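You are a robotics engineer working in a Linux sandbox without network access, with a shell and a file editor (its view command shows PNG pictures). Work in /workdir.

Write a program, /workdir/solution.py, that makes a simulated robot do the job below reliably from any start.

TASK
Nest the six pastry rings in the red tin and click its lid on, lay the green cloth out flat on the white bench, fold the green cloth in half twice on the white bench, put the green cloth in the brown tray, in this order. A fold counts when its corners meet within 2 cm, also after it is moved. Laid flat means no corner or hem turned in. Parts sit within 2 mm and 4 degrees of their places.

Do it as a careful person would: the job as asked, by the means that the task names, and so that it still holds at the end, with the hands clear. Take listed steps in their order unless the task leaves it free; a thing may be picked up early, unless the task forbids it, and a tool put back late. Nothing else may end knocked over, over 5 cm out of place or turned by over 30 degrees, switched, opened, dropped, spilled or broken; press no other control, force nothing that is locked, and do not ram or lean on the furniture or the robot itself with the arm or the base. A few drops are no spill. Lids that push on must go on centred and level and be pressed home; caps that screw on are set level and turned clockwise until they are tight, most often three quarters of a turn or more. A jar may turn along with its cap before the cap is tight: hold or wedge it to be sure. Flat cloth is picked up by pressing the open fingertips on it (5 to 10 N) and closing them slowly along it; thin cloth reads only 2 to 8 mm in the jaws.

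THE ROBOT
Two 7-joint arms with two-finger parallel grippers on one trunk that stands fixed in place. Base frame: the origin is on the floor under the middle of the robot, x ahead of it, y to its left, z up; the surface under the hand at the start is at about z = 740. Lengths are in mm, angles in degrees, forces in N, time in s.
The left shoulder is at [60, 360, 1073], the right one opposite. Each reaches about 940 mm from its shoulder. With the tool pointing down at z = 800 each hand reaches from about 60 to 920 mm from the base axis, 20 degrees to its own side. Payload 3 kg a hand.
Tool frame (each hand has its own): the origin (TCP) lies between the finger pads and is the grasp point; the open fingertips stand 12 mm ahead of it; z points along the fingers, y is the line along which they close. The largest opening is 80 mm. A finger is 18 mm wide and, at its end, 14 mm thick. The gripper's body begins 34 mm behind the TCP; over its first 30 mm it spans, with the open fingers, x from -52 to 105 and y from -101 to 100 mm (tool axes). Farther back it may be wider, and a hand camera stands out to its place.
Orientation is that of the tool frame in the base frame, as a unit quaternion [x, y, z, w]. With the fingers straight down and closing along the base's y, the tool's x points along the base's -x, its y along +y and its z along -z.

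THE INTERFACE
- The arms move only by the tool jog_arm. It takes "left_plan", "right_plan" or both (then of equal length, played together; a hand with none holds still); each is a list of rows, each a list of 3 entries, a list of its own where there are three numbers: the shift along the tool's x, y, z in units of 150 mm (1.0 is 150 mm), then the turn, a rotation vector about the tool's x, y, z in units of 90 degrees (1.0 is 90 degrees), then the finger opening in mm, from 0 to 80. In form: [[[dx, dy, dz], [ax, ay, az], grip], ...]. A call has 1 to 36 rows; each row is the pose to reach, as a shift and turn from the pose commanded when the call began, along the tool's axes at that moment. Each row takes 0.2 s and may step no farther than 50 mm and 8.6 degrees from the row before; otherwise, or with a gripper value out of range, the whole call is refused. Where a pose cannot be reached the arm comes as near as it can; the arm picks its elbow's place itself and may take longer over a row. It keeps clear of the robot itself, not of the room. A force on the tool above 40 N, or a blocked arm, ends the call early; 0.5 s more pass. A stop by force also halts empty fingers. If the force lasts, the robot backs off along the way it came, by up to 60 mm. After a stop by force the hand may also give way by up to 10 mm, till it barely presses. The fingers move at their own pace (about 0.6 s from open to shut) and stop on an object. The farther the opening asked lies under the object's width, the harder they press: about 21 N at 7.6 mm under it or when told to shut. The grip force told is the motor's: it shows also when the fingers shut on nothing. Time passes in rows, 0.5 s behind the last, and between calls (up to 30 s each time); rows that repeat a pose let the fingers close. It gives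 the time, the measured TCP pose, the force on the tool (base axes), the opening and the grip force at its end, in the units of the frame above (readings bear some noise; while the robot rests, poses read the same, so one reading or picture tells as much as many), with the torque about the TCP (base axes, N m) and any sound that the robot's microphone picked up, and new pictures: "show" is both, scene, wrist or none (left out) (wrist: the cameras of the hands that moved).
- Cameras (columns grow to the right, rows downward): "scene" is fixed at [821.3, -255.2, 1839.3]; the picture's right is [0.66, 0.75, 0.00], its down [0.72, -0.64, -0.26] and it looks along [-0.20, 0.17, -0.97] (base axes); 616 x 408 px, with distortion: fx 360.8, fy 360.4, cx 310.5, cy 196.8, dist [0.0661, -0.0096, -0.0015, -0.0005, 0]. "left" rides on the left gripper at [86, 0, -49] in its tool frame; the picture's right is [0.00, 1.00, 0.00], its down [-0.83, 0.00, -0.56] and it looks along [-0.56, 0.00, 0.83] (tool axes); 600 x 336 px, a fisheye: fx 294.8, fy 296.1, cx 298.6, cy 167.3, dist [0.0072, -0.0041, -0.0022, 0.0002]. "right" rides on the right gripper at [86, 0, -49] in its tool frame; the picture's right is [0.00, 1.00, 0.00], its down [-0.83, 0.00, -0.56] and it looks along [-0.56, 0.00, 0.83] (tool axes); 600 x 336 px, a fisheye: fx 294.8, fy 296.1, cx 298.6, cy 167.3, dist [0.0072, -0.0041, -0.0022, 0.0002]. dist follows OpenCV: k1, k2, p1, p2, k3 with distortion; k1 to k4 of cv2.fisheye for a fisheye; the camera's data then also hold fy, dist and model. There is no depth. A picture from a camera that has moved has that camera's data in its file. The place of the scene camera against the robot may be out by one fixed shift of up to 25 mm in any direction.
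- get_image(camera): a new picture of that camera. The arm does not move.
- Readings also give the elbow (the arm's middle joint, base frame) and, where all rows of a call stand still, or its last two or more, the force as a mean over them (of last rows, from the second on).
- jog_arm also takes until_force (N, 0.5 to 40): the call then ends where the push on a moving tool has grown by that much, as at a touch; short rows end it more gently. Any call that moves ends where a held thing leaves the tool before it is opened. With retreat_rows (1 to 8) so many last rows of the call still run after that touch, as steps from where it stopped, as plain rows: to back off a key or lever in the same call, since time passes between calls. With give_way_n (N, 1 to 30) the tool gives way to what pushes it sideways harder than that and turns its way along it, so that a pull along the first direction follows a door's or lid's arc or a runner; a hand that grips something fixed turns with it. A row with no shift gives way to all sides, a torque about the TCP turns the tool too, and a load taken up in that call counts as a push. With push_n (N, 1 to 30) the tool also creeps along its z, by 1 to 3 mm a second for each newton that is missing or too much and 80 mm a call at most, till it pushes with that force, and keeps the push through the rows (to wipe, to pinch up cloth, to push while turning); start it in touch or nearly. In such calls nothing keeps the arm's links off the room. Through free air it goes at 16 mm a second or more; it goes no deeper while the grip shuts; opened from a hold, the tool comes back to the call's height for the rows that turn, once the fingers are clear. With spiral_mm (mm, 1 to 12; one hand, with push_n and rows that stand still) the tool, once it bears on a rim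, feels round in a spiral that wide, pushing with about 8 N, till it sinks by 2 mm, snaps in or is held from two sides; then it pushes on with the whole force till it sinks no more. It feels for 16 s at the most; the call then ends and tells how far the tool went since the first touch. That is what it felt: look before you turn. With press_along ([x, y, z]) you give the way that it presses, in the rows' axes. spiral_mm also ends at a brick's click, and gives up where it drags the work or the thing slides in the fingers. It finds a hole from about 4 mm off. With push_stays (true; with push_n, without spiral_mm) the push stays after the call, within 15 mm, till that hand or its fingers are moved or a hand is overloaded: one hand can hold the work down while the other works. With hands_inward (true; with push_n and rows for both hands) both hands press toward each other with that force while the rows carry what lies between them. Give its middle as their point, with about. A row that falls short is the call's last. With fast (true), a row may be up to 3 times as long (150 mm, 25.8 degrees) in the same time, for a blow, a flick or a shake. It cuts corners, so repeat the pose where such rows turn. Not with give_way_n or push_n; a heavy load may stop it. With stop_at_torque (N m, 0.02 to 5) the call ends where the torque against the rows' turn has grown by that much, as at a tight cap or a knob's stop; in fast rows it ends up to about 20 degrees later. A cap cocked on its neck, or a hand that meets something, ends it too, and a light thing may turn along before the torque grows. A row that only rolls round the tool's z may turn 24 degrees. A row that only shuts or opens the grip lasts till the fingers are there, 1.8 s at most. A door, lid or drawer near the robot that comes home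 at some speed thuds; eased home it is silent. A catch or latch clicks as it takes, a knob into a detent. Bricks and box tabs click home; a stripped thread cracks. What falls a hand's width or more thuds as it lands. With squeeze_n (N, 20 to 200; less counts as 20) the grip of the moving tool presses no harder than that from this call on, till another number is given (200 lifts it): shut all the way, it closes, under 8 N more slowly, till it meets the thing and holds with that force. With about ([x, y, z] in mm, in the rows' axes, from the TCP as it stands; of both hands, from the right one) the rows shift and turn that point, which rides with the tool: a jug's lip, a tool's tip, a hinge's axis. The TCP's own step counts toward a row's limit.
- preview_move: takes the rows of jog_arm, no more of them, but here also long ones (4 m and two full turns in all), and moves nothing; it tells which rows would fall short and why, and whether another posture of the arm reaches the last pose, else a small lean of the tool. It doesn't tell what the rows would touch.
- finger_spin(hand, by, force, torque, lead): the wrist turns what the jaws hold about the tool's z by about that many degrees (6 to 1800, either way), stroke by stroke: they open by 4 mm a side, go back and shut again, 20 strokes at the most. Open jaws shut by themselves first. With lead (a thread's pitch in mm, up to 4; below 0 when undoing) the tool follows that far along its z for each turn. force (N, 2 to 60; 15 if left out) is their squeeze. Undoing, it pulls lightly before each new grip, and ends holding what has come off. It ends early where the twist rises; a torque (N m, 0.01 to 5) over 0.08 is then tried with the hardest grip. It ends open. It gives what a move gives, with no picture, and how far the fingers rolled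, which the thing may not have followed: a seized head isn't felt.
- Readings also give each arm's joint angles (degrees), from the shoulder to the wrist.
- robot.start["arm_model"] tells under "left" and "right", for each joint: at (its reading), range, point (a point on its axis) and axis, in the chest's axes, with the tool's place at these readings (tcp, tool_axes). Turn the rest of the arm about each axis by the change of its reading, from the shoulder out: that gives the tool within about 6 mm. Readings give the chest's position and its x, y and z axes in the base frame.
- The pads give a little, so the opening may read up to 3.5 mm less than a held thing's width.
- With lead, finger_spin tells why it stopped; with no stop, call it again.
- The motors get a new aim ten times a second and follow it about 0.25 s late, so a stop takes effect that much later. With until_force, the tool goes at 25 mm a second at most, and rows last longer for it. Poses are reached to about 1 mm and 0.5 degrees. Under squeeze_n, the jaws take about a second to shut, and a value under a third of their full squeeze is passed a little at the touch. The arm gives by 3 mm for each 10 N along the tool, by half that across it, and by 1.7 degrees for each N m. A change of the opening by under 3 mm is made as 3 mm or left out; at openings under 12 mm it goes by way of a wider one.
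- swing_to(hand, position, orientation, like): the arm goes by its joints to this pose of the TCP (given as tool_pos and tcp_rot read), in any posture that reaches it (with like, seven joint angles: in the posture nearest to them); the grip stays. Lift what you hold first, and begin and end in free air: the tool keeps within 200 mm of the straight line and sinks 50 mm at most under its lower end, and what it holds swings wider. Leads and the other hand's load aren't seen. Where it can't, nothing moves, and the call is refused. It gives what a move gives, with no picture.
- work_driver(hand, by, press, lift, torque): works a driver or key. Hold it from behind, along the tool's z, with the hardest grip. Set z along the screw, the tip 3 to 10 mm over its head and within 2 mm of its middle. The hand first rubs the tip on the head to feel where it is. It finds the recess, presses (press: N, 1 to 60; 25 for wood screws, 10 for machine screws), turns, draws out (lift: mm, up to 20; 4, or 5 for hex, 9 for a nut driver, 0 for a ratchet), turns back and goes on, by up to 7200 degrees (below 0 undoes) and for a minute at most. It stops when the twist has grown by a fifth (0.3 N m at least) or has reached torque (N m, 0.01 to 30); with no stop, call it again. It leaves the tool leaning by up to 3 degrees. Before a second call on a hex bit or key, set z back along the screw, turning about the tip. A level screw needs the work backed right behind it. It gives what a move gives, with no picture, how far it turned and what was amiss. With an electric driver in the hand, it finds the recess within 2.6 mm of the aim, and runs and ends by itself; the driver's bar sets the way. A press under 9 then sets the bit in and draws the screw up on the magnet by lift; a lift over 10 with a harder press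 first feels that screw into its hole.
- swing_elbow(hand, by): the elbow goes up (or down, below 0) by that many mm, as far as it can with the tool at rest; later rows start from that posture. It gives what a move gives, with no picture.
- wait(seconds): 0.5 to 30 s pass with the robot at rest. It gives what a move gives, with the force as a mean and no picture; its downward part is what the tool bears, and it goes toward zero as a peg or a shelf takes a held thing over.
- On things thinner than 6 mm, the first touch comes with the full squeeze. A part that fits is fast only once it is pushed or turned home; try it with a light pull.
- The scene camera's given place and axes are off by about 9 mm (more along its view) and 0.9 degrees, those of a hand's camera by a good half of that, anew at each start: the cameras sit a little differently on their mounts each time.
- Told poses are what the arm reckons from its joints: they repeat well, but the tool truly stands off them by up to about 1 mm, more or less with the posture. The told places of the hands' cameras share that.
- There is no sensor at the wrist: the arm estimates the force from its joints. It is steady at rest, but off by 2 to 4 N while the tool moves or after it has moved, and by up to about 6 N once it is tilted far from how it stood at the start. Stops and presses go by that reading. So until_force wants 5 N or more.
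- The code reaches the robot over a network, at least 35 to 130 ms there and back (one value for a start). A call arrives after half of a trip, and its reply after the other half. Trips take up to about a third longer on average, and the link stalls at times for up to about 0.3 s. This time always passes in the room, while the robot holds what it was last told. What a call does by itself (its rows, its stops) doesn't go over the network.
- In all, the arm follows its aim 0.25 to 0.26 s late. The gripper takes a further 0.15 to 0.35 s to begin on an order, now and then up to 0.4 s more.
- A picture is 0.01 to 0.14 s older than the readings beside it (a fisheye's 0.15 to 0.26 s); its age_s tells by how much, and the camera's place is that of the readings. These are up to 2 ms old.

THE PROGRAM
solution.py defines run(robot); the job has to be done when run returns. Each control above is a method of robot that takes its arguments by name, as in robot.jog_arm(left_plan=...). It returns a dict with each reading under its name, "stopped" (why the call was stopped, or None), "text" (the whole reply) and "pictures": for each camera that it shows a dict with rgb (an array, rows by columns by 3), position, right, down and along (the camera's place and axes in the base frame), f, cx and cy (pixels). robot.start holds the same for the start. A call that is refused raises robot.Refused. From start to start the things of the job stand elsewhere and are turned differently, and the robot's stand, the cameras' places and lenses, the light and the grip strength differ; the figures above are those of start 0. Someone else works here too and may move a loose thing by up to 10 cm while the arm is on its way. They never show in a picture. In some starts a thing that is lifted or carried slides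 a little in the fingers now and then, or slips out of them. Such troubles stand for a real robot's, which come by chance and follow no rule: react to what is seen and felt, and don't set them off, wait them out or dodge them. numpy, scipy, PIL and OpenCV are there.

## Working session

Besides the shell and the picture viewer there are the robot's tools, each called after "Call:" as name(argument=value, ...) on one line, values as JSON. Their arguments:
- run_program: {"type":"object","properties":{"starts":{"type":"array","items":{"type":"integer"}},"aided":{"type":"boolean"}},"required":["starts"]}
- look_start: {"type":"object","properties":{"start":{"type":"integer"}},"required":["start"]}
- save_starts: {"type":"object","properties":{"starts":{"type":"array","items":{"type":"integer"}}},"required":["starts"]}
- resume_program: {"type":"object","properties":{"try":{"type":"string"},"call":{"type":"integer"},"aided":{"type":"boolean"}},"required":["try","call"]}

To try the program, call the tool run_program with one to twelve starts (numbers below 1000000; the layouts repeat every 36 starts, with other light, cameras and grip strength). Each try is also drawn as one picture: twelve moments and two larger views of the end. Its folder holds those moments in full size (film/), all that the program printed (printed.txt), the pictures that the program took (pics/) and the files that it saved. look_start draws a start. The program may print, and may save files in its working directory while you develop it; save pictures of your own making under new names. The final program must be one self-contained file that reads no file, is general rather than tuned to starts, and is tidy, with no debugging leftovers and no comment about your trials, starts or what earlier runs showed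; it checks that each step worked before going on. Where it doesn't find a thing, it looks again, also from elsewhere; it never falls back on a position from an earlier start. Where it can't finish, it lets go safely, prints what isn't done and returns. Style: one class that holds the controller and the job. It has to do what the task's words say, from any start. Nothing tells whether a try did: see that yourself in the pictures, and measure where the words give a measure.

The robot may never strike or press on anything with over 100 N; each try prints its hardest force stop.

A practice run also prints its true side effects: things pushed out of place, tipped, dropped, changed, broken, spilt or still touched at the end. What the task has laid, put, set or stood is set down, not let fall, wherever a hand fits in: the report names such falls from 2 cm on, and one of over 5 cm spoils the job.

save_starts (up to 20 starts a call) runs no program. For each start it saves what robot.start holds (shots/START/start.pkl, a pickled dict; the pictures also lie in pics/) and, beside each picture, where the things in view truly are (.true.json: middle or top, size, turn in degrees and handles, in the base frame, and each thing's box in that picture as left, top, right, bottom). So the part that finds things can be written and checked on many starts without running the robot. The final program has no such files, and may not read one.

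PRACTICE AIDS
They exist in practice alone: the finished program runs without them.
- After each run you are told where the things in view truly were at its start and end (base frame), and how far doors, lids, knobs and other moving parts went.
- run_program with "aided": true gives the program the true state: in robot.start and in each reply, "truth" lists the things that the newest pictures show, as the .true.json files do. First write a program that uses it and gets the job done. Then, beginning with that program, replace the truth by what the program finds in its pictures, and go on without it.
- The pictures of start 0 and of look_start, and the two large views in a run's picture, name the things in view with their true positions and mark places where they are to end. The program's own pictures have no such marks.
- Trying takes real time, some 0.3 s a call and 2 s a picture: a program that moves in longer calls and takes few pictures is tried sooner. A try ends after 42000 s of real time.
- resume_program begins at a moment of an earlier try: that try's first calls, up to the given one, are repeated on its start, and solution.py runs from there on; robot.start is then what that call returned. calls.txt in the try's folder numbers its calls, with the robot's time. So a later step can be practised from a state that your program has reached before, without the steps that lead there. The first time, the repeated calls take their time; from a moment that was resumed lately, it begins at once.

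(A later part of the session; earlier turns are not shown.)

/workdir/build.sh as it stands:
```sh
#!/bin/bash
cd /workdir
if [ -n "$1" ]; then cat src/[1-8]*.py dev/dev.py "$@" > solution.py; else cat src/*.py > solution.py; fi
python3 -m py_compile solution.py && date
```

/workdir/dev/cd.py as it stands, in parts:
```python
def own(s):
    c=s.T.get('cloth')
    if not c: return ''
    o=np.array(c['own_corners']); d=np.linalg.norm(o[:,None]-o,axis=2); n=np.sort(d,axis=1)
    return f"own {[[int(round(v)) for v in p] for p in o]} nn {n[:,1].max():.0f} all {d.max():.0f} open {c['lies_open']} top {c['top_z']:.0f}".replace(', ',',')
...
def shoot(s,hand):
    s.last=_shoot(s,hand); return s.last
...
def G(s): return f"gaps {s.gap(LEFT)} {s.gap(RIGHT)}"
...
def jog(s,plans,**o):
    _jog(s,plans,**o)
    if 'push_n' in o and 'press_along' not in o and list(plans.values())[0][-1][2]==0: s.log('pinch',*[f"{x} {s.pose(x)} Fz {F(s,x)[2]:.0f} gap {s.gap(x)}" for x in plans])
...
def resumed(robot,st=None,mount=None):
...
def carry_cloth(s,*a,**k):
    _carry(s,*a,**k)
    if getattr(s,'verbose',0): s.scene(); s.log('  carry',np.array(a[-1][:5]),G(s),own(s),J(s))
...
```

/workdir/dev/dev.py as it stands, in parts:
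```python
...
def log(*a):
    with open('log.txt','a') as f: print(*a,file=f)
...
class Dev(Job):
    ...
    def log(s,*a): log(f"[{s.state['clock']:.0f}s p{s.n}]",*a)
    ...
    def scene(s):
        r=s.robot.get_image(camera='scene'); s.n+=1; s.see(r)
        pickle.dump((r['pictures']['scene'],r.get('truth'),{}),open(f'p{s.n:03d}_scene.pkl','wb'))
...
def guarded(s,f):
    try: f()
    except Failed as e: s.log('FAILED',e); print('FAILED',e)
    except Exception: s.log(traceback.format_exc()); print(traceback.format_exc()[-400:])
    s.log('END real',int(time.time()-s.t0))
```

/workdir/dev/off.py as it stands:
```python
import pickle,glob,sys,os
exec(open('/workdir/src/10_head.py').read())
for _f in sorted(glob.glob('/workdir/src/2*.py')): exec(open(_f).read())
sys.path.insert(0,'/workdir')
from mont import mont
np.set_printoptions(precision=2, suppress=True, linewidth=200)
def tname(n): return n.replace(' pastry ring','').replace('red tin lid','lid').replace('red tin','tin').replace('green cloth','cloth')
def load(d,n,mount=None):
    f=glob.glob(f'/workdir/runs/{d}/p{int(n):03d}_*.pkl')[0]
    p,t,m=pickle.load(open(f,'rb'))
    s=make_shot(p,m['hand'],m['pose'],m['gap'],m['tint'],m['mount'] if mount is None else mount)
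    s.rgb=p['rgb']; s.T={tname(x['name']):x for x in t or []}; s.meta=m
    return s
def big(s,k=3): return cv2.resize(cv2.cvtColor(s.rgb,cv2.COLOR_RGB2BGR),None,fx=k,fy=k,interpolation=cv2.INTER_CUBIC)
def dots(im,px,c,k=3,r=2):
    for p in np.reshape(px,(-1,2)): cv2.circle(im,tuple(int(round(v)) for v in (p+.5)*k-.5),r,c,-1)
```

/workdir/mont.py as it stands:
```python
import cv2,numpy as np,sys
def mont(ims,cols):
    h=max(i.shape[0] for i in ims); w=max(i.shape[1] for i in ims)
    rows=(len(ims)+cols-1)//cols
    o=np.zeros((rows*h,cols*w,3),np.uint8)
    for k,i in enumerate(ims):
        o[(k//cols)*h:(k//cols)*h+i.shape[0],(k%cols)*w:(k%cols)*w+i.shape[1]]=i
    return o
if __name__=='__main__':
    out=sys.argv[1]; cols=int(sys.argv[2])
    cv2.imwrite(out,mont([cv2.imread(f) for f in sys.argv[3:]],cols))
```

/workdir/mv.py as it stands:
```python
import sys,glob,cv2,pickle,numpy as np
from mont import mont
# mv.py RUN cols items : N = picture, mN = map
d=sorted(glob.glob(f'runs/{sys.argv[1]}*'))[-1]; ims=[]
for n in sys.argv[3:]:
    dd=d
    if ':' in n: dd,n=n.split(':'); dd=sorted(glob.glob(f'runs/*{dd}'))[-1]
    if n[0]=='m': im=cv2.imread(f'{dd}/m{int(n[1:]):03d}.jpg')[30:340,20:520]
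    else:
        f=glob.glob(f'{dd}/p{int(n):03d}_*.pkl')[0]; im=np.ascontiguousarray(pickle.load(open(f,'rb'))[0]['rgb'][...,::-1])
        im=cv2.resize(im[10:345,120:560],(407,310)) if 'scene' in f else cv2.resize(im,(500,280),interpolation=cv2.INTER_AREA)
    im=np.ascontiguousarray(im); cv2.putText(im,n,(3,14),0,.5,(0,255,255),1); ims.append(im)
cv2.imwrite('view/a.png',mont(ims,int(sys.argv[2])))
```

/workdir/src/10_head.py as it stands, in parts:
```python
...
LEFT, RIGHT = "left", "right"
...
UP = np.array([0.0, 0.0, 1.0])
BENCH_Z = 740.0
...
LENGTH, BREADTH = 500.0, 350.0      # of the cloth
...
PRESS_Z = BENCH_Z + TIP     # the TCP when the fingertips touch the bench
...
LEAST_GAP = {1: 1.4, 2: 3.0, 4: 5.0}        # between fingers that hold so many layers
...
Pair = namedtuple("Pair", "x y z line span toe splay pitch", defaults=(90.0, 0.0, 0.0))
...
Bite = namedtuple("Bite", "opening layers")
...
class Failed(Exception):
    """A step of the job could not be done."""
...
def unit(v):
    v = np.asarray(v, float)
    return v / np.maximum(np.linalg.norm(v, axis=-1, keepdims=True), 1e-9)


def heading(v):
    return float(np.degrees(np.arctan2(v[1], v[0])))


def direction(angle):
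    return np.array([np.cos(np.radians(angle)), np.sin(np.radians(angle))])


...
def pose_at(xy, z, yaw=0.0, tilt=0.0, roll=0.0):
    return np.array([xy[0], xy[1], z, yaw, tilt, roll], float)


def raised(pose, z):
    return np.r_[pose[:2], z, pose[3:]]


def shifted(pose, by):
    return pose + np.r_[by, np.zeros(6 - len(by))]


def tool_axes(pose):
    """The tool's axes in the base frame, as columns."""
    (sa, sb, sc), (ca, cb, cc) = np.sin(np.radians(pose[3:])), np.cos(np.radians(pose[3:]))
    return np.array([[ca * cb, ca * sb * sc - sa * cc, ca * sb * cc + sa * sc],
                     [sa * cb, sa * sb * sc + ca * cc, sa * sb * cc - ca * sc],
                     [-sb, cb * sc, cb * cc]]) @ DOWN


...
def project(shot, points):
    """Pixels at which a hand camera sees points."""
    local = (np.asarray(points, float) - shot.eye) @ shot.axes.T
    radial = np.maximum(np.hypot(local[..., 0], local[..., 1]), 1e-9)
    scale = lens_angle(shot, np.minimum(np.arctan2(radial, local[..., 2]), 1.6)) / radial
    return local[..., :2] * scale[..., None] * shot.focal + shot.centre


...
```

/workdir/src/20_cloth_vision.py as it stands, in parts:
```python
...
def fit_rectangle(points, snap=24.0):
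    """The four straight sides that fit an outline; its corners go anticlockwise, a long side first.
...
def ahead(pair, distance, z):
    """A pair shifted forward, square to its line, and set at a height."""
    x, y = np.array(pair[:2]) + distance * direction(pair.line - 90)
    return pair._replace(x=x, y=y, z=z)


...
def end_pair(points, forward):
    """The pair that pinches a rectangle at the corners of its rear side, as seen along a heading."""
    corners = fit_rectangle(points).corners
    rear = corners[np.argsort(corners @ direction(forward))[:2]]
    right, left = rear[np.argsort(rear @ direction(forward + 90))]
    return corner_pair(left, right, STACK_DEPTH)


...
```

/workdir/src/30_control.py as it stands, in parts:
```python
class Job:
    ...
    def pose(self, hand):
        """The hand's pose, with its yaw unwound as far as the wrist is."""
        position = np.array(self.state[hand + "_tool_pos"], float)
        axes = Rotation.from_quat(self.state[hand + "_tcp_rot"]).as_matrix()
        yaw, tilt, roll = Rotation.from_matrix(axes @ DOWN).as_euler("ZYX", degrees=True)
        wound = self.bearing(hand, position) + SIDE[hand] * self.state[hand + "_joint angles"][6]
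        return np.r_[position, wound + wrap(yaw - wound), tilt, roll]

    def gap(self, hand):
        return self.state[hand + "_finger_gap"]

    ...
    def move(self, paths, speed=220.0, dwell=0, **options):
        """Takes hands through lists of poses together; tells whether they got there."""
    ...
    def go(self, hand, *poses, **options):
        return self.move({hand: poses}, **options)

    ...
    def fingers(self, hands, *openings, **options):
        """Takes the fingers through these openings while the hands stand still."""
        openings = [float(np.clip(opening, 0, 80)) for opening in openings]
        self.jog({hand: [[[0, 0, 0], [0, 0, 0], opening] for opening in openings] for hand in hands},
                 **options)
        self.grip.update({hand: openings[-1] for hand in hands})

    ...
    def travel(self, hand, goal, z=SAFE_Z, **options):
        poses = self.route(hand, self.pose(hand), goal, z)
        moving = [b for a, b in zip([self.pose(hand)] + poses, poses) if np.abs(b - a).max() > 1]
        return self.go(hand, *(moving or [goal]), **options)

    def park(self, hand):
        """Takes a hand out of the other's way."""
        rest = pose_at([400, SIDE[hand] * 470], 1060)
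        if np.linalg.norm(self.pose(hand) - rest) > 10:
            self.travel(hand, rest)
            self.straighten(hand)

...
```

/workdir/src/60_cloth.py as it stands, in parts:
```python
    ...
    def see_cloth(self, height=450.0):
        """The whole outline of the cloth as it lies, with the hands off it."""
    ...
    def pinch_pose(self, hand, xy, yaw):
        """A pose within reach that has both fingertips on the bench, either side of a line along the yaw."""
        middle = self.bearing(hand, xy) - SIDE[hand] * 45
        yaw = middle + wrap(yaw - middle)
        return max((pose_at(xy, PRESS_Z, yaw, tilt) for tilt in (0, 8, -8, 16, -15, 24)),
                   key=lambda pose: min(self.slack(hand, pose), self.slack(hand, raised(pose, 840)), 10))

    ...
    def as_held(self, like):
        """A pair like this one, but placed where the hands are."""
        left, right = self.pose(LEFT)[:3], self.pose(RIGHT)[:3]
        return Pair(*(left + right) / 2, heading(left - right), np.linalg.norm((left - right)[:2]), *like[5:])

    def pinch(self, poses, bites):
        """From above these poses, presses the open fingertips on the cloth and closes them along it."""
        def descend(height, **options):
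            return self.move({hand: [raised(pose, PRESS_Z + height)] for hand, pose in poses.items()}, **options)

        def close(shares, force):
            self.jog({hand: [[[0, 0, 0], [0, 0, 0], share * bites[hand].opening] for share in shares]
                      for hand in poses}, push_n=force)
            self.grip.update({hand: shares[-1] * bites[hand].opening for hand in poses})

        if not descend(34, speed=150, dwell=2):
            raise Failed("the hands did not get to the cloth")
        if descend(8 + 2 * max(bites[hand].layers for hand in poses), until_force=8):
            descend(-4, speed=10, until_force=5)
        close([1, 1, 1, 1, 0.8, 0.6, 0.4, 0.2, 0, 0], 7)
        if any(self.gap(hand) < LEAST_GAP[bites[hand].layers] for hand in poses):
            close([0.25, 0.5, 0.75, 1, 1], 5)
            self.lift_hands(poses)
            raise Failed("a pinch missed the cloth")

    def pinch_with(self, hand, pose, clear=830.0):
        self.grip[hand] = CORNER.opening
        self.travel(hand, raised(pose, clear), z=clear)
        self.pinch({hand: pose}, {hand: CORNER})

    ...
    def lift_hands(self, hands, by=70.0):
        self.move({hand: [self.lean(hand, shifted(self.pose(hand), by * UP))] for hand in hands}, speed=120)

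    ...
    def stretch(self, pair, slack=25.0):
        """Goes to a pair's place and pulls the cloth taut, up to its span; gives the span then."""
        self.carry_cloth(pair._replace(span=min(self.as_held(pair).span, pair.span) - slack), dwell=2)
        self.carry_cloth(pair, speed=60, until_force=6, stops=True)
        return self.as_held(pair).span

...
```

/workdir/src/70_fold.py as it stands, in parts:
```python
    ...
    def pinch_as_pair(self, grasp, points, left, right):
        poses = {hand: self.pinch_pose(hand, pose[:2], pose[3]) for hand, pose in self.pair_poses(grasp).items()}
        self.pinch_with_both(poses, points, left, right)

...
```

```bash
cd /workdir && cat runs/033_start27/log.txt | cut -c1-300
```

```text
[666s p2] cloth_outline area 91 (404,10 a90 b2) (620,-122 a84 b4) (807,192 a80 b3) (588,317 a97 b5)
      mid [604.7  99.3] ax 59 L [365.5 357.7] B [252.8 253.4] rough 5 blunt 4
      own [[598,315,742],[414,18,741],[404,10,744],[585,316,743]] nn 13 all 361 open 0.52 top 753
[668s p3] cloth_outline area 91 (404,10 a90 b1) (619,-122 a86 b4) (807,192 a80 b3) (588,318 a95 b5)
      mid [604.5  99.6] ax 59 L [365.4 358.2] B [253.3 252.7] rough 5 blunt 5
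      own [[598,315,742],[414,18,741],[404,10,744],[585,316,743]] nn 13 all 361 open 0.52 top 753
[668s p3] MARK fold1
[692s p5] pinch left [431.1  16.1 754.4  13.4  -0.2  -0. ] Fz 7 gap 4.8 right [613.8 -94.6 754.8 103.3  -0.4  -0.4] Fz 6 gap 2.2
[695s p6]   carry [ 600.2   88.4 1110.   148.4  214.5] gaps 3.3 2.2 own [[507,200,773],[511,146,1094],[505,144,1096],[496,226,809]] nn 46 all 328 open 0.08 top 1112 [-23,-14,45,124,11,66,30] [9,36,33,69,-20,72,-62]
[699s p7]   carry [ 425.    90.  1110.    90.   214.5] gaps 3.3 2.2 own [[466,230,775],[426,196,1097],[421,201,1099],[496,241,811]] nn 48 all 328 open 0.07 top 1115 [-7,-31,27,140,14,68,-33] [6,-11,34,124,6,65,-7]
[704s p8]   carry [720.   90.  875.   90.  214.5] gaps 3.3 2.2 own [[467,231,741],[719,194,860],[714,199,862],[556,185,741]] nn 100 all 281 open 0.37 top 879 [-6,39,24,95,-19,49,-19] [10,50,24,75,-21,58,-6]
[707s p9]   carry [590.   90.  825.   90.  214.5] gaps 3.3 2.0 own [[469,232,741],[587,197,814],[583,201,817],[556,185,741]] nn 99 all 143 open 0.3 top 829 [-9,34,27,111,-12,55,-21] [6,45,29,93,-12,61,-7]
[707s p11] free_corners {'left': array([474., 228.]), 'right': array([473.9,  14.4])} own [[469,232,741],[587,197,814],[583,201,817],[556,185,741]] nn 99 all 143 open 0.3 top 829
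[710s p12]   carry [493.  121.2 768.   90.  175.5] gaps 3.3 2.0 own [[462,231,742],[493,208,756],[488,212,758],[553,186,741]] nn 66 all 102 open 0.25 top 775 [-3,25,17,141,-27,16,-5] [18,39,22,116,-28,30,16]
[716s p12] fold_by_corners 
[722s p13] cloth_outline area 49 (456,-3 a93 b3) (638,-28 a91 b5) (656,234 a89 b3) (459,226 a94 b4)
      mid [552.2 107.2] ax 87 L [262.5 229.1] B [197.4 183.9] rough 13 blunt 4
      own [[459,225,741],[493,205,748],[484,207,754],[552,187,741]] nn 62 all 100 open 0.27 top 774
[722s p13] MARK fold2
[726s p14] find_tray mid [ 518.4 -412.6] ax -0 L [319.1 315.9] B [248.1 248.1] rough 6 blunt 10 true [520.0, -410.0, 755.0]
[740s p15] find_tray mid [ 542.4 -282.8] ax -45 L [317.6 317.4] B [247.5 247. ] rough 6 blunt 9 true [543.0, -281.0, 755.0]
[740s p15] slide_tray 
[743s p16] cloth_outline area 49 (457,-5 a89 b3) (642,-29 a96 b4) (658,236 a83 b3) (459,225 a96 b3)
      mid [553.9 106.7] ax 88 L [229.8 266.3] B [186.7 199.5] rough 12 blunt 3
      own [[459,225,741],[493,205,748],[484,207,754],[552,187,741]] nn 62 all 100 open 0.27 top 774
[743s p16] END real 201
```

```bash
cd /workdir && python3 mv.py 033 3 6 7 8 9 10 11 m13 && ls runs/033_start27/film | head -20
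```

```text
00_661s.png
01_665s.png
02_665s.png
03_696s.png
04_699s.png
05_699s.png
06_704s.png
07_704s.png
08_707s.png
09_711s.png
10_711s.png
11_743s.png
```

View /workdir/view/a.png

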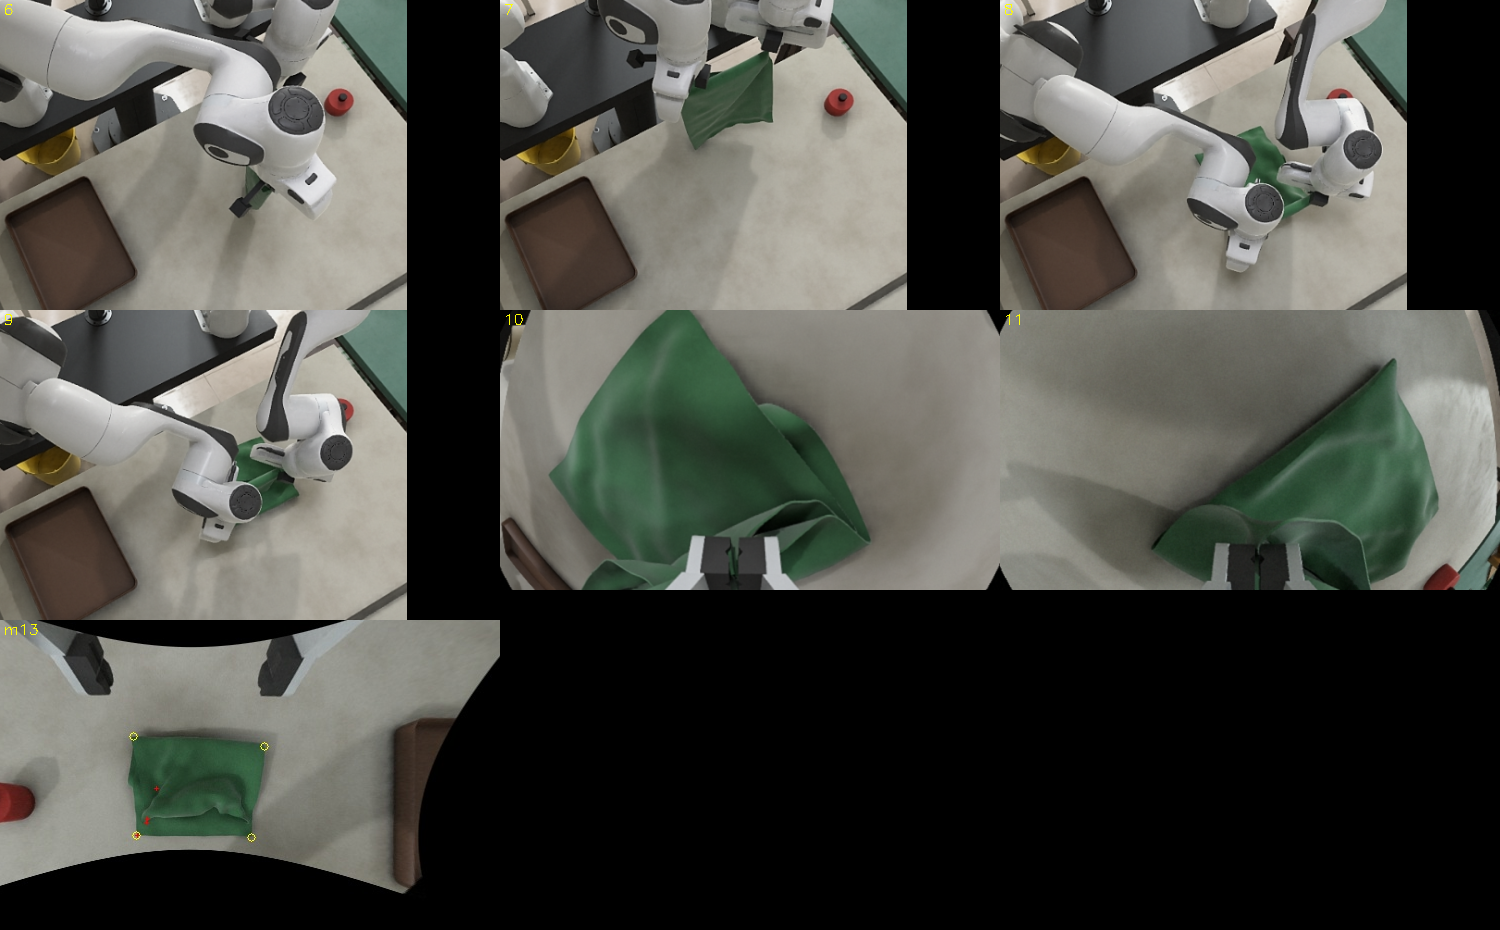

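```bash
cd /workdir
cat > dev/c4.py <<'E'
def rel(s,tag):
    s.scene(); o=np.array(s.T['cloth']['own_corners']); l=s.pose(LEFT)[:3]
    s.log(tag,G(s),f"span {s.as_held(Pair(0,0,0,0,0)).span:.0f}",[[int(v) for v in p-l] for p in o])
def exp(s):
    p=s.see_cloth(380)
    grasp = end_pair(p, 60.0); hang=BREADTH-25
    s.pinch_as_pair(grasp, p, Bite(66.0, 2), Bite(48.0, 1))
    s.carry_cloth(ahead(grasp, 15, PRESS_Z + 60), ahead(grasp, 150, BENCH_Z + hang + 45), speed=140)
    top=Pair(470,90,BENCH_Z+hang+60,90,grasp.span,45.)
    s.carry_cloth(top,dwell=4); rel(s,'plain'); s.shoot(LEFT); s.shoot(RIGHT)
    span=s.stretch(top._replace(span=grasp.span+30),slack=0) if 0 else None
    s.carry_cloth(top._replace(span=grasp.span+30),speed=60,until_force=6,stops=True)
    top=top._replace(span=s.as_held(top).span); s.carry_cloth(top,dwell=4); rel(s,'stretched'); s.shoot(LEFT); s.shoot(RIGHT)
    top=top._replace(span=top.span-3)
    for toe,pitch in ((45,35),(90,0),(120,0)):
        s.carry_cloth(top._replace(toe=toe,pitch=pitch),dwell=4); rel(s,f'toe {toe} pitch {pitch}'); s.shoot(LEFT); s.shoot(RIGHT)
    s.carry_cloth(top._replace(toe=90),dwell=1)
    s.carry_cloth(*[ahead(top._replace(toe=90),d,top.z) for d in (40,-40,40,-40,0)],speed=240,dwell=5); rel(s,'shaken')
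def run(robot):
    s=resumed(robot,27); guarded(s,lambda:exp(s))
E
./build.sh dev/cd.py dev/c4.py
```

```text
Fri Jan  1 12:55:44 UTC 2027
```

Call:
resume_program(try="031_start27", call=367, aided=true)

```text
start 27: the program ran to its end; ended at 701 s after 16 calls; force stops 0; side effects: none; picture: runs/034_start27/film.png
truly, at the start (base frame, mm): red tin middle [520.0, 266.0, 750.0], turned -20.0 degrees; purple pastry ring middle [623.0, 287.0, 755.0], turned 5.0 degrees; green pastry ring middle [376.0, 263.0, 755.0], turned -68.0 degrees; yellow pastry ring middle [446.0, 399.0, 755.0], turned -130.0 degrees; orange pastry ring middle [666.0, 416.0, 755.0], turned 42.0 degrees; pink pastry ring middle [537.0, 479.0, 755.0], turned 57.0 degrees; teal pastry ring middle [602.0, 146.0, 755.0], turned 48.0 degrees; red tin lid middle [747.0, 204.0, 764.0], turned -171.0 degrees; green cloth middle [585.0, -75.0, 760.0], its own corners [[497.0, 20.0, 741.0], [618.0, -23.0, 741.0], [642.0, -65.0, 760.0], [501.0, -171.0, 742.0]], 22% lying open; white bench top [660.0, -10.0, 740.0], turned -90.0 degrees; shift tray top [520.0, -410.0, 744.0], turned -90.0 degrees; brown tray middle [520.0, -410.0, 755.0], turned -90.0 degrees
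truly, at the end (base frame, mm): red tin middle [523.0, 465.0, 750.0], turned -26.0 degrees; red tin lid middle [523.0, 465.0, 774.0], turned -176.0 degrees; green cloth middle [598.0, 91.0, 743.0], its own corners [[588.0, 304.0, 743.0], [428.0, -9.0, 741.0], [419.0, -14.0, 750.0], [567.0, 296.0, 744.0]], 49% lying open; white bench top [660.0, -10.0, 740.0], turned -90.0 degrees; shift tray top [520.0, -410.0, 744.0], turned -90.0 degrees; brown tray middle [520.0, -410.0, 755.0], turned -90.0 degrees
FAILED a pinch missed the cloth
```

```bash
cd /workdir && tail -n +7 runs/034_start27/log.txt | cut -c1-300
```

```text
[692s p5] pinch left [432.9  15.7 755.1  13.7  -0.5  -0.4] Fz 7 gap 2.4 right [611.5 -93.1 754.7 103.5  -0.5   0.1] Fz 6 gap 2.6
[701s p5] FAILED a pinch missed the cloth
[701s p5] END real 157
```

```bash
cd /workdir
cat > dev/bite.py <<'E'
def bite(s,tag,hand,xy,yaw,op,force,roll=0.,pin=0,layers=2,lift=45):
    """pin=+1: finger on tool +y stays put"""
    pose=s.pinch_pose(hand,xy,yaw); pose[5]=roll
    s.grip[hand]=op
    s.travel(hand,raised(pose,800),z=830,dwell=1)
    if s.go(hand,raised(pose,PRESS_Z+10+2*layers),until_force=8): s.go(hand,raised(pose,PRESS_Z-4),speed=10,until_force=5)
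    s.jog({hand:[[[0,0,0],[0,0,0],op]]*(4 if force<15 else 8)},push_n=force)
    z0=s.pose(hand)[2]; a=s.shoot(hand)
    n=int(op/4) if pin else 6
    ops=list(np.linspace(op,0,n+1)[1:])+[0,0]
    lag=[op]+ops[:-1]
    y=tool_axes(s.pose(hand)); flat=unit(y[:,1]*[1,1,0])@y
    s.jog({hand:[[(flat*pin*(op-max(l,2.2*layers))/300).tolist(),[0,0,0],o] for o,l in zip(ops,lag)]},push_n=force); s.grip[hand]=0.
    g0=s.gap(hand); b=s.shoot(hand); p=s.pose(hand)
    s.go(hand,shifted(p,lift*UP),speed=100,dwell=2); g1=s.gap(hand); c=s.shoot(hand)
    s.log('BITE',tag,f"z {z0:.1f} gap {g0} lifted {g1} pics {a.n} {b.n} {c.n}",own(s))
    s.go(hand,shifted(p,4*UP),speed=60); s.fingers([hand],op/3,2*op/3,op,op); s.go(hand,shifted(p,70*UP))
E
cat > dev/c4.py <<'E'
def exp(s):
    p=s.see_cloth(380)
    def rect():
        c=fit_rectangle(p).corners; u,v=direction(60),direction(-30)
        k=lambda a,b: c[np.argmax(c@(a*u+b*v))]
        return k(-1,-1),k(-1,1),k(1,-1),k(1,1),u,v
    K1,K2,L1,L2,u,v=rect()
    # scoop across the right short edge: tool +y = heading yaw+90 = inward for yaw -30
    bite(s,'scoop roll',RIGHT,K1+170*v+2*u,-30,44,9,roll=-4,pin=1)
    bite(s,'scoop level',RIGHT,K1+80*v+2*u,-30,44,9,pin=1)
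    s.park(RIGHT)
    bite(s,'top 28N',LEFT,K1+190*u+22*v,-30,60,28)
    p=s.see_cloth(380); s.park(RIGHT); K1,K2,L1,L2,u,v=rect()
    d=unit(v-u); bite(s,'squeeze L1',LEFT,L1+29*d,heading(d),80,7)
    p=s.see_cloth(380); s.park(RIGHT); K1,K2,L1,L2,u,v=rect()
    bite(s,'scoop crease',LEFT,L2-22*u-2*v,-120,44,9,roll=0,pin=-1)
    s.see_cloth(380)
def run(robot):
    s=resumed(robot,27); guarded(s,lambda:exp(s))
E
./build.sh dev/cd.py dev/bite.py dev/c4.py; cat > /tmp/t.py <<'E'
exec(open('/workdir/dev/off.py').read())
print(tool_axes(pose_at([0,0],0,-30,0,-4)))
E
python3 /tmp/t.py
```

```text
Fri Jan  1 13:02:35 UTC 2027
[[-0.87  0.5  -0.03]
 [ 0.5   0.86 -0.06]
 [ 0.   -0.07 -1.  ]]
```

```bash
cd /workdir && sed -i 's/roll=-4,pin=1/roll=4,pin=1/' dev/c4.py && ./build.sh dev/cd.py dev/bite.py dev/c4.py
```

```text
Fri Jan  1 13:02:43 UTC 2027
```

Call:
resume_program(try="031_start27", call=367, aided=true)

```text
start 27: the program ran to its end; ended at 805 s after 83 calls; force stops 1, the hardest at 49 N; side effects: none; picture: runs/035_start27/film.png
truly, at the start (base frame, mm): red tin middle [520.0, 266.0, 750.0], turned -20.0 degrees; purple pastry ring middle [623.0, 287.0, 755.0], turned 5.0 degrees; green pastry ring middle [376.0, 263.0, 755.0], turned -68.0 degrees; yellow pastry ring middle [446.0, 399.0, 755.0], turned -130.0 degrees; orange pastry ring middle [666.0, 416.0, 755.0], turned 42.0 degrees; pink pastry ring middle [537.0, 479.0, 755.0], turned 57.0 degrees; teal pastry ring middle [602.0, 146.0, 755.0], turned 48.0 degrees; red tin lid middle [747.0, 204.0, 764.0], turned -171.0 degrees; green cloth middle [585.0, -75.0, 760.0], its own corners [[497.0, 20.0, 741.0], [618.0, -23.0, 741.0], [642.0, -65.0, 760.0],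 [501.0, -171.0, 742.0]], 22% lying open; white bench top [660.0, -10.0, 740.0], turned -90.0 degrees; shift tray top [520.0, -410.0, 744.0], turned -90.0 degrees; brown tray middle [520.0, -410.0, 755.0], turned -90.0 degrees
truly, at the end (base frame, mm): red tin middle [523.0, 465.0, 750.0], turned -26.0 degrees; red tin lid middle [523.0, 465.0, 774.0], turned -176.0 degrees; green cloth middle [599.0, 101.0, 743.0], its own corners [[590.0, 313.0, 750.0], [410.0, 22.0, 741.0], [412.0, -1.0, 741.0], [584.0, 299.0, 741.0]], 50% lying open; white bench top [660.0, -10.0, 740.0], turned -90.0 degrees; shift tray top [520.0, -410.0, 744.0], turned -90.0 degrees
```

```bash
cd /workdir && grep -E "BITE|FAIL|END|!|Error" runs/035_start27/log.txt | cut -c1-300
```

```text
[682s p6] BITE scoop roll z 754.7 gap 2.2 lifted 2.2 pics 4 5 6 own [[599,312,743],[416,13,741],[413,-4,743],[584,309,744]] nn 17 all 367 open 0.49 top 794
[699s p9] BITE scoop level z 753.9 gap 3.3 lifted 2.6 pics 7 8 9 own [[598,307,743],[424,9,782],[428,2,807],[581,302,745]] nn 26 all 355 open 0.49 top 807
[718s p10]   ! stopped in row 1 (left hand): the force on the tool passed its limit at 49 N (the readings are from after the stop); the commanded pose is now the measured one
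[720s p12] BITE top 28N z 755.3 gap 40.7 lifted 0.0 pics 10 11 12 own [[595,306,743],[409,20,741],[410,3,741],[577,299,745]] nn 19 all 355 open 0.5 top 759
[753s p17] BITE squeeze L1 z 753.1 gap 2.6 lifted 2.6 pics 15 16 17 own [[588,296,796],[409,23,741],[410,0,741],[590,285,789]] nn 23 all 350 open 0.47 top 803
[790s p22] BITE scoop crease z 755.6 gap 2.4 lifted 2.4 pics 20 21 22 own [[590,313,750],[410,22,741],[412,-1,741],[584,299,741]] nn 23 all 361 open 0.48 top 795
[805s p24] END real 488
```

```bash
cd /workdir && cat > mz.py <<'E'
import sys,glob,cv2,pickle,numpy as np
from mont import mont
# mz.py RUN cols items : zoom on fingers
d=sorted(glob.glob(f'runs/{sys.argv[1]}*'))[-1]; ims=[]
for n in sys.argv[3:]:
    f=glob.glob(f'{d}/p{int(n):03d}_*.pkl')[0]; im=np.ascontiguousarray(pickle.load(open(f,'rb'))[0]['rgb'][...,::-1])
    im=im[136:336,140:460]; im=np.clip(im*(140/np.percentile(im,80)),0,255).astype(np.uint8)
    im=cv2.resize(im,None,fx=1.25,fy=1.25,interpolation=cv2.INTER_CUBIC); cv2.putText(im,n,(3,14),0,.5,(0,255,255),1); ims.append(im)
cv2.imwrite('view/a.png',mont(ims,int(sys.argv[2])))
E
python3 mz.py 035 3 4 5 6 7 8 9 15 16 17 20 21 22
```

```text
(no output)
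```

View /workdir/view/a.png

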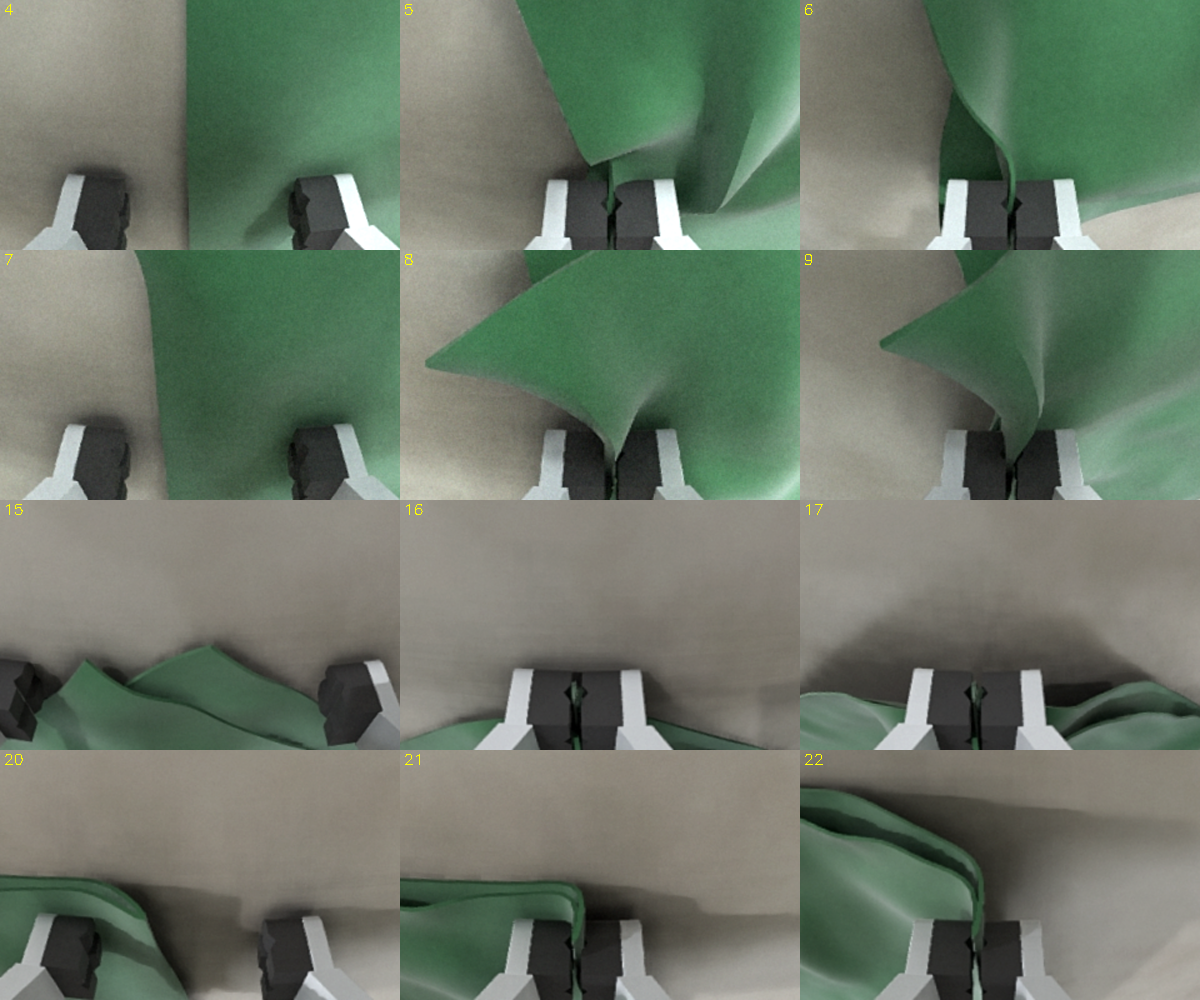

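```bash
cd /workdir
cat > dev/c4.py <<'E'
def rel(s,tag):
    s.scene(); o=np.array(s.T['cloth']['own_corners']); l=s.pose(LEFT)[:3]
    s.log(tag,G(s),f"span {s.as_held(Pair(0,0,0,0,0)).span:.0f}",[[int(v) for v in p-l] for p in o])
def exp(s):
    p=s.see_cloth(380)
    grasp = end_pair(p, 60.0); hang=BREADTH-25
    s.pinch_as_pair(grasp, p, Bite(80.0, 1), Bite(48.0, 1)); s.shoot(LEFT)
    s.carry_cloth(ahead(grasp, 30, PRESS_Z + 70),dwell=2); s.shoot(LEFT)
    s.carry_cloth(ahead(grasp, 150, BENCH_Z + hang + 45), speed=140)
    top=Pair(470,90,BENCH_Z+hang+60,90,grasp.span,45.)
    s.carry_cloth(top,dwell=4); rel(s,'plain'); s.shoot(LEFT); s.shoot(RIGHT)
    s.carry_cloth(top._replace(span=grasp.span+30),speed=60,until_force=5,stops=True)
    top=top._replace(span=s.as_held(top).span); s.carry_cloth(top,dwell=4); rel(s,'stretched'); s.shoot(LEFT); s.shoot(RIGHT)
    top=top._replace(span=top.span-3)
    for toe,pitch in ((45,35),(90,0),(120,0)):
        s.carry_cloth(top._replace(toe=toe,pitch=pitch),dwell=4); rel(s,f'toe {toe} pitch {pitch}'); s.shoot(LEFT); s.shoot(RIGHT)
    s.carry_cloth(top._replace(toe=90),dwell=1)
    s.carry_cloth(*[ahead(top._replace(toe=90),d,top.z) for d in (40,-40,40,-40,0)],speed=240,dwell=5); rel(s,'shaken')
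def run(robot):
    s=resumed(robot,27); guarded(s,lambda:exp(s))
E
./build.sh dev/cd.py dev/c4.py
```

```text
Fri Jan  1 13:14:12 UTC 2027
```

Call:
resume_program(try="031_start27", call=367, aided=true)

```text
start 27: the program ran to its end; ended at 686 s after 16 calls; force stops 1, the hardest at 40 N; side effects: none; picture: runs/036_start27/film.png
truly, at the start (base frame, mm): red tin middle [520.0, 266.0, 750.0], turned -20.0 degrees; purple pastry ring middle [623.0, 287.0, 755.0], turned 5.0 degrees; green pastry ring middle [376.0, 263.0, 755.0], turned -68.0 degrees; yellow pastry ring middle [446.0, 399.0, 755.0], turned -130.0 degrees; orange pastry ring middle [666.0, 416.0, 755.0], turned 42.0 degrees; pink pastry ring middle [537.0, 479.0, 755.0], turned 57.0 degrees; teal pastry ring middle [602.0, 146.0, 755.0], turned 48.0 degrees; red tin lid middle [747.0, 204.0, 764.0], turned -171.0 degrees; green cloth middle [585.0, -75.0, 760.0], its own corners [[497.0, 20.0, 741.0], [618.0, -23.0, 741.0], [642.0, -65.0, 760.0], [501.0, -171.0, 742.0]], 22% lying open; white bench top [660.0, -10.0, 740.0], turned -90.0 degrees; shift tray top [520.0, -410.0, 744.0], turned -90.0 degrees; brown tray middle [520.0, -410.0, 755.0], turned -90.0 degrees
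truly, at the end (base frame, mm): red tin middle [523.0, 465.0, 750.0], turned -26.0 degrees; red tin lid middle [523.0, 465.0, 774.0], turned -176.0 degrees; green cloth middle [603.0, 102.0, 742.0], its own corners [[598.0, 314.0, 742.0], [418.0, 13.0, 741.0], [410.0, 3.0, 745.0], [584.0, 313.0, 742.0]], 51% lying open; white bench top [660.0, -10.0, 740.0], turned -90.0 degrees; shift tray top [520.0, -410.0, 744.0], turned -90.0 degrees; brown tray middle [520.0, -410.0, 755.0], turned -90.0 degrees
FAILED the cloth slipped
```

```bash
cd /workdir && tail -n +7 runs/036_start27/log.txt | cut -c1-300
```

```text
[684s p5]   ! stopped in row 6 (left hand): the force on the tool passed its limit at 40 N (the readings are from after the stop); the commanded pose is now the measured one
[684s p5] pinch left [431.6  17.1 753.   13.2  -0.1   0.1] Fz 2 gap 46.4 right [612.5 -94.9 754.9 103.3  -0.3  -0.2] Fz 3 gap 28.4
[686s p6] FAILED the cloth slipped
[686s p6] END real 57
```

```bash
cd /workdir && python3 - <<'E'
p='src/60_cloth.py'; t=open(p).read()
i=t.index('    def pinch(self'); j=t.index('    def pinch_with(self')
t=t[:i]+'''    def pinch(self, poses, bites):
        """From above these poses, presses the open fingertips on the cloth and closes them along it."""
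        def descend(height, **options):
            return self.move({hand: [raised(pose, PRESS_Z + height)] for hand, pose in poses.items()}, **options)

        if not descend(34, speed=150, dwell=2):
            raise Failed("the hands did not get to the cloth")
        if descend(12, until_force=8):
            descend(-4, speed=10, until_force=5)
        for _ in range(4):
            shares = [1, 1, 1, *np.linspace(1, 0, 2 + int(max(map(self.gap, poses)) / 9)), 0, 0]
            self.jog({hand: [[[0, 0, 0], [0, 0, 0], share * min(self.gap(hand), 80)] for share in shares]
                      for hand in poses}, push_n=7)
            if not self.state["stopped"]:
                break
        self.grip.update({hand: 0.0 for hand in poses})
        if not all(LEAST_GAP[bites[hand].layers] < self.gap(hand) < 25 for hand in poses):
            self.move({hand: [shifted(self.pose(hand), 6 * UP)] for hand in poses}, speed=40)
            self.fingers(poses, 20, 40, 40)
            self.lift_hands(poses)
            raise Failed("a pinch missed the cloth")

'''+t[j:]
open(p,'w').write(t)
E
./build.sh dev/cd.py dev/c4.py
```

```text
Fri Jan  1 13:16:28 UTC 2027
```

Call:
resume_program(try="031_start27", call=367, aided=true)

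```text
start 27: the program ran to its end; ended at 716 s after 43 calls; force stops 1, the hardest at 40 N; side effects: dough cloth is still touched; picture: runs/037_start27/film.png
truly, at the start (base frame, mm): red tin middle [520.0, 266.0, 750.0], turned -20.0 degrees; purple pastry ring middle [623.0, 287.0, 755.0], turned 5.0 degrees; green pastry ring middle [376.0, 263.0, 755.0], turned -68.0 degrees; yellow pastry ring middle [446.0, 399.0, 755.0], turned -130.0 degrees; orange pastry ring middle [666.0, 416.0, 755.0], turned 42.0 degrees; pink pastry ring middle [537.0, 479.0, 755.0], turned 57.0 degrees; teal pastry ring middle [602.0, 146.0, 755.0], turned 48.0 degrees; red tin lid middle [747.0, 204.0, 764.0], turned -171.0 degrees; green cloth middle [585.0, -75.0, 760.0], its own corners [[497.0, 20.0, 741.0], [618.0, -23.0, 741.0], [642.0, -65.0, 760.0], [501.0, -171.0, 742.0]], 22% lying open; white bench top [660.0, -10.0, 740.0], turned -90.0 degrees; shift tray top [520.0, -410.0, 744.0], turned -90.0 degrees; brown tray middle [520.0, -410.0, 755.0], turned -90.0 degrees
truly, at the end (base frame, mm): red tin middle [523.0, 465.0, 750.0], turned -26.0 degrees; red tin lid middle [523.0, 465.0, 774.0], turned -176.0 degrees; green cloth middle [474.0, 40.0, 937.0], its own corners [[477.0, 42.0, 743.0], [508.0, -95.0, 894.0], [470.0, 195.0, 1113.0], [439.0, 222.0, 823.0]], 9% lying open; white bench top [660.0, -10.0, 740.0], turned -90.0 degrees; shift tray top [520.0, -410.0, 744.0], turned -90.0 degrees
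```

```bash
cd /workdir && tail -n +7 runs/037_start27/log.txt | cut -c1-300
```

```text
[684s p5]   ! stopped in row 5 (left hand): the force on the tool passed its limit at 40 N (the readings are from after the stop); the commanded pose is now the measured one
[684s p5] pinch left [431.2  16.9 753.   13.6  -0.1  -0. ] Fz 2 gap 71.1 right [612.5 -94.4 755.  103.2  -0.1   0.2] Fz 2 gap 42.0
[688s p5] pinch left [430.9  16.7 752.9  13.6  -0.1  -0. ] Fz 7 gap 2.0 right [613.6 -93.7 754.9 103.3  -0.3  -0. ] Fz 5 gap 2.2
[697s p8] plain gaps 2.0 2.2 span 212 [[61, -130, -383], [-22, -293, -229], [3, -3, -12], [32, 37, -303]]
[700s p11] stretched gaps 2.0 2.2 span 220 [[61, -134, -383], [-10, -305, -228], [3, -2, -11], [28, 37, -303]]
[703s p14] toe 45 pitch 35 gaps 2.0 2.2 span 220 [[53, -144, -383], [-76, -262, -223], [-4, -2, -11], [37, 19, -321]]
[707s p17] toe 90 pitch 0 gaps 2.0 2.2 span 219 [[51, -144, -384], [61, -274, -230], [0, -4, -12], [13, 41, -301]]
[710s p20] toe 120 pitch 0 gaps 2.0 2.2 span 217 [[49, -143, -384], [76, -256, -230], [-1, -4, -12], [-24, 41, -296]]
[715s p23] shaken gaps 2.0 2.2 span 219 [[7, -157, -381], [32, -294, -231], [0, -4, -11], [-37, 24, -300]]
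[715s p23] END real 249
```

```bash
cd /workdir; python3 mv.py 037 3 4 6 7; grep -E "pinch|carry" runs/030_start27/log.txt | cut -c1-220
```

```text
[636s p4] pinch left [620.3 266.6 754.9 -90.2   0.1   0.1] Fz 7 gap 2.4 right [ 618.7 -176.9  754.1   89.8    0.2   -0.2] Fz 5 gap 2.2
[638s p5]   carry [618.4  44.9 950.   89.9 443.6] gaps 2.2 2.2 own [[625,-198,775],[604,-195,772],[612,295,770],[643,287,775]] nn 32 all 493 open 0.13 top 948
[640s p6]   carry [618.4  44.9 950.   89.9 444.6] gaps 2.2 2.2 own [[628,-198,779],[611,-196,775],[623,293,775],[641,287,780]] nn 20 all 491 open 0.13 top 951
[641s p7]   carry [618.4  44.9 950.   89.9 480. ] gaps 2.2 2.2 own [[624,-200,779],[612,-196,777],[612,293,775],[628,290,778]] nn 17 all 493 open 0.05 top 951
[645s p8]   carry [425.6 -14.  955.  113.  473.3] gaps 2.2 2.2 own [[528,-236,785],[515,-238,782],[330,217,783],[345,220,785]] nn 15 all 494 open 0.07 top 958
[649s p9]   carry [669.5  89.5 762.  113.  473.3] gaps 2.2 2.2 own [[623,-197,742],[617,-197,750],[419,253,744],[422,253,741]] nn 10 all 494 open 0.48 top 762
[685s p13] pinch left [ 670.7   84.5  755.1 -157.4    0.4    0.2] Fz 13 gap 3.5 right [534.9  31.2 756.8  22.3 -16.6   0.2] Fz 18 gap 4.2
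[688s p14]   carry [ 600.8   56.9 1016.    22.4  151.7] gaps 3.5 4.2 own [[547,18,769],[529,4,786],[511,32,783],[518,16,788]] nn 28 all 41 open 0.05 top 1027
[694s p15]   carry [ 349.   110.  1021.    90.   151.7] gaps 3.5 4.2 own [[353,38,782],[359,19,798],[332,13,795],[344,17,795]] nn 26 all 35 open 0.04 top 1039
[702s p16]   carry [680.  110.  762.   90.  151.7] gaps 3.5 4.2 own [[459,33,741],[489,15,741],[464,12,746],[468,14,741]] nn 21 all 35 open 0.24 top 780
[756s p22] pinch left [483.6 171.  756.8 -87.4   0.1   0.1] Fz 12 gap 6.2 right [491.   30.4 756.9  92.6  -8.1  -0.3] Fz 11 gap 6.6
[760s p23]   carry [ 591.9  101.1 1028.    92.4  142.7] gaps 3.5 4.0 own [[563,202,952],[624,211,850],[595,14,1014],[586,19,992]] nn 119 all 258 open 0.1 top 1050
```

View /workdir/view/a.png

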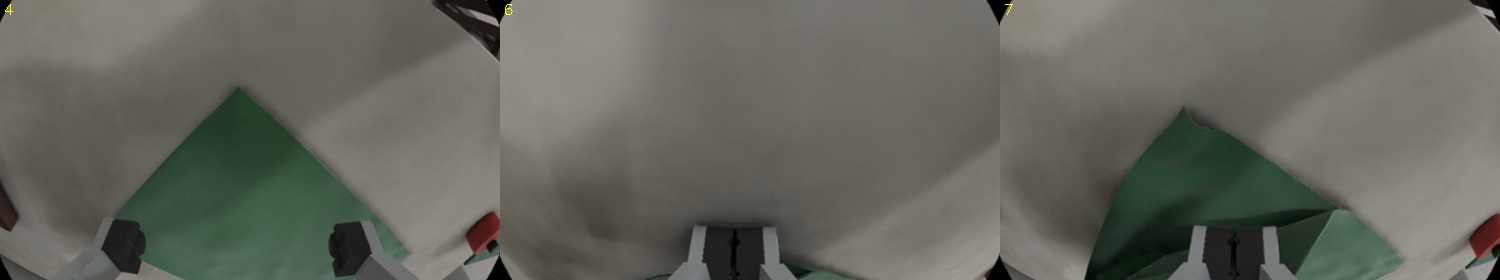

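```bash
cd /workdir && cat > /tmp/t.py <<'E'
exec(open('/workdir/dev/off.py').read())
ims=[]
for n in (12,18,21):
    s=load('037_start27',n); im=big(s,1)
    for i,p in enumerate(s.T['cloth']['own_corners']):
        q=project(s,np.array(p)); cv2.circle(im,tuple(int(v) for v in q),4,(0,0,255),1); cv2.putText(im,str(i),tuple(int(v)+4 for v in q),0,.4,(0,255,255))
    ims.append(im[:,60:540])
cv2.imwrite('/workdir/view/a.png',mont(ims,3))
E
python3 /tmp/t.py
```

```text
(no output)
```

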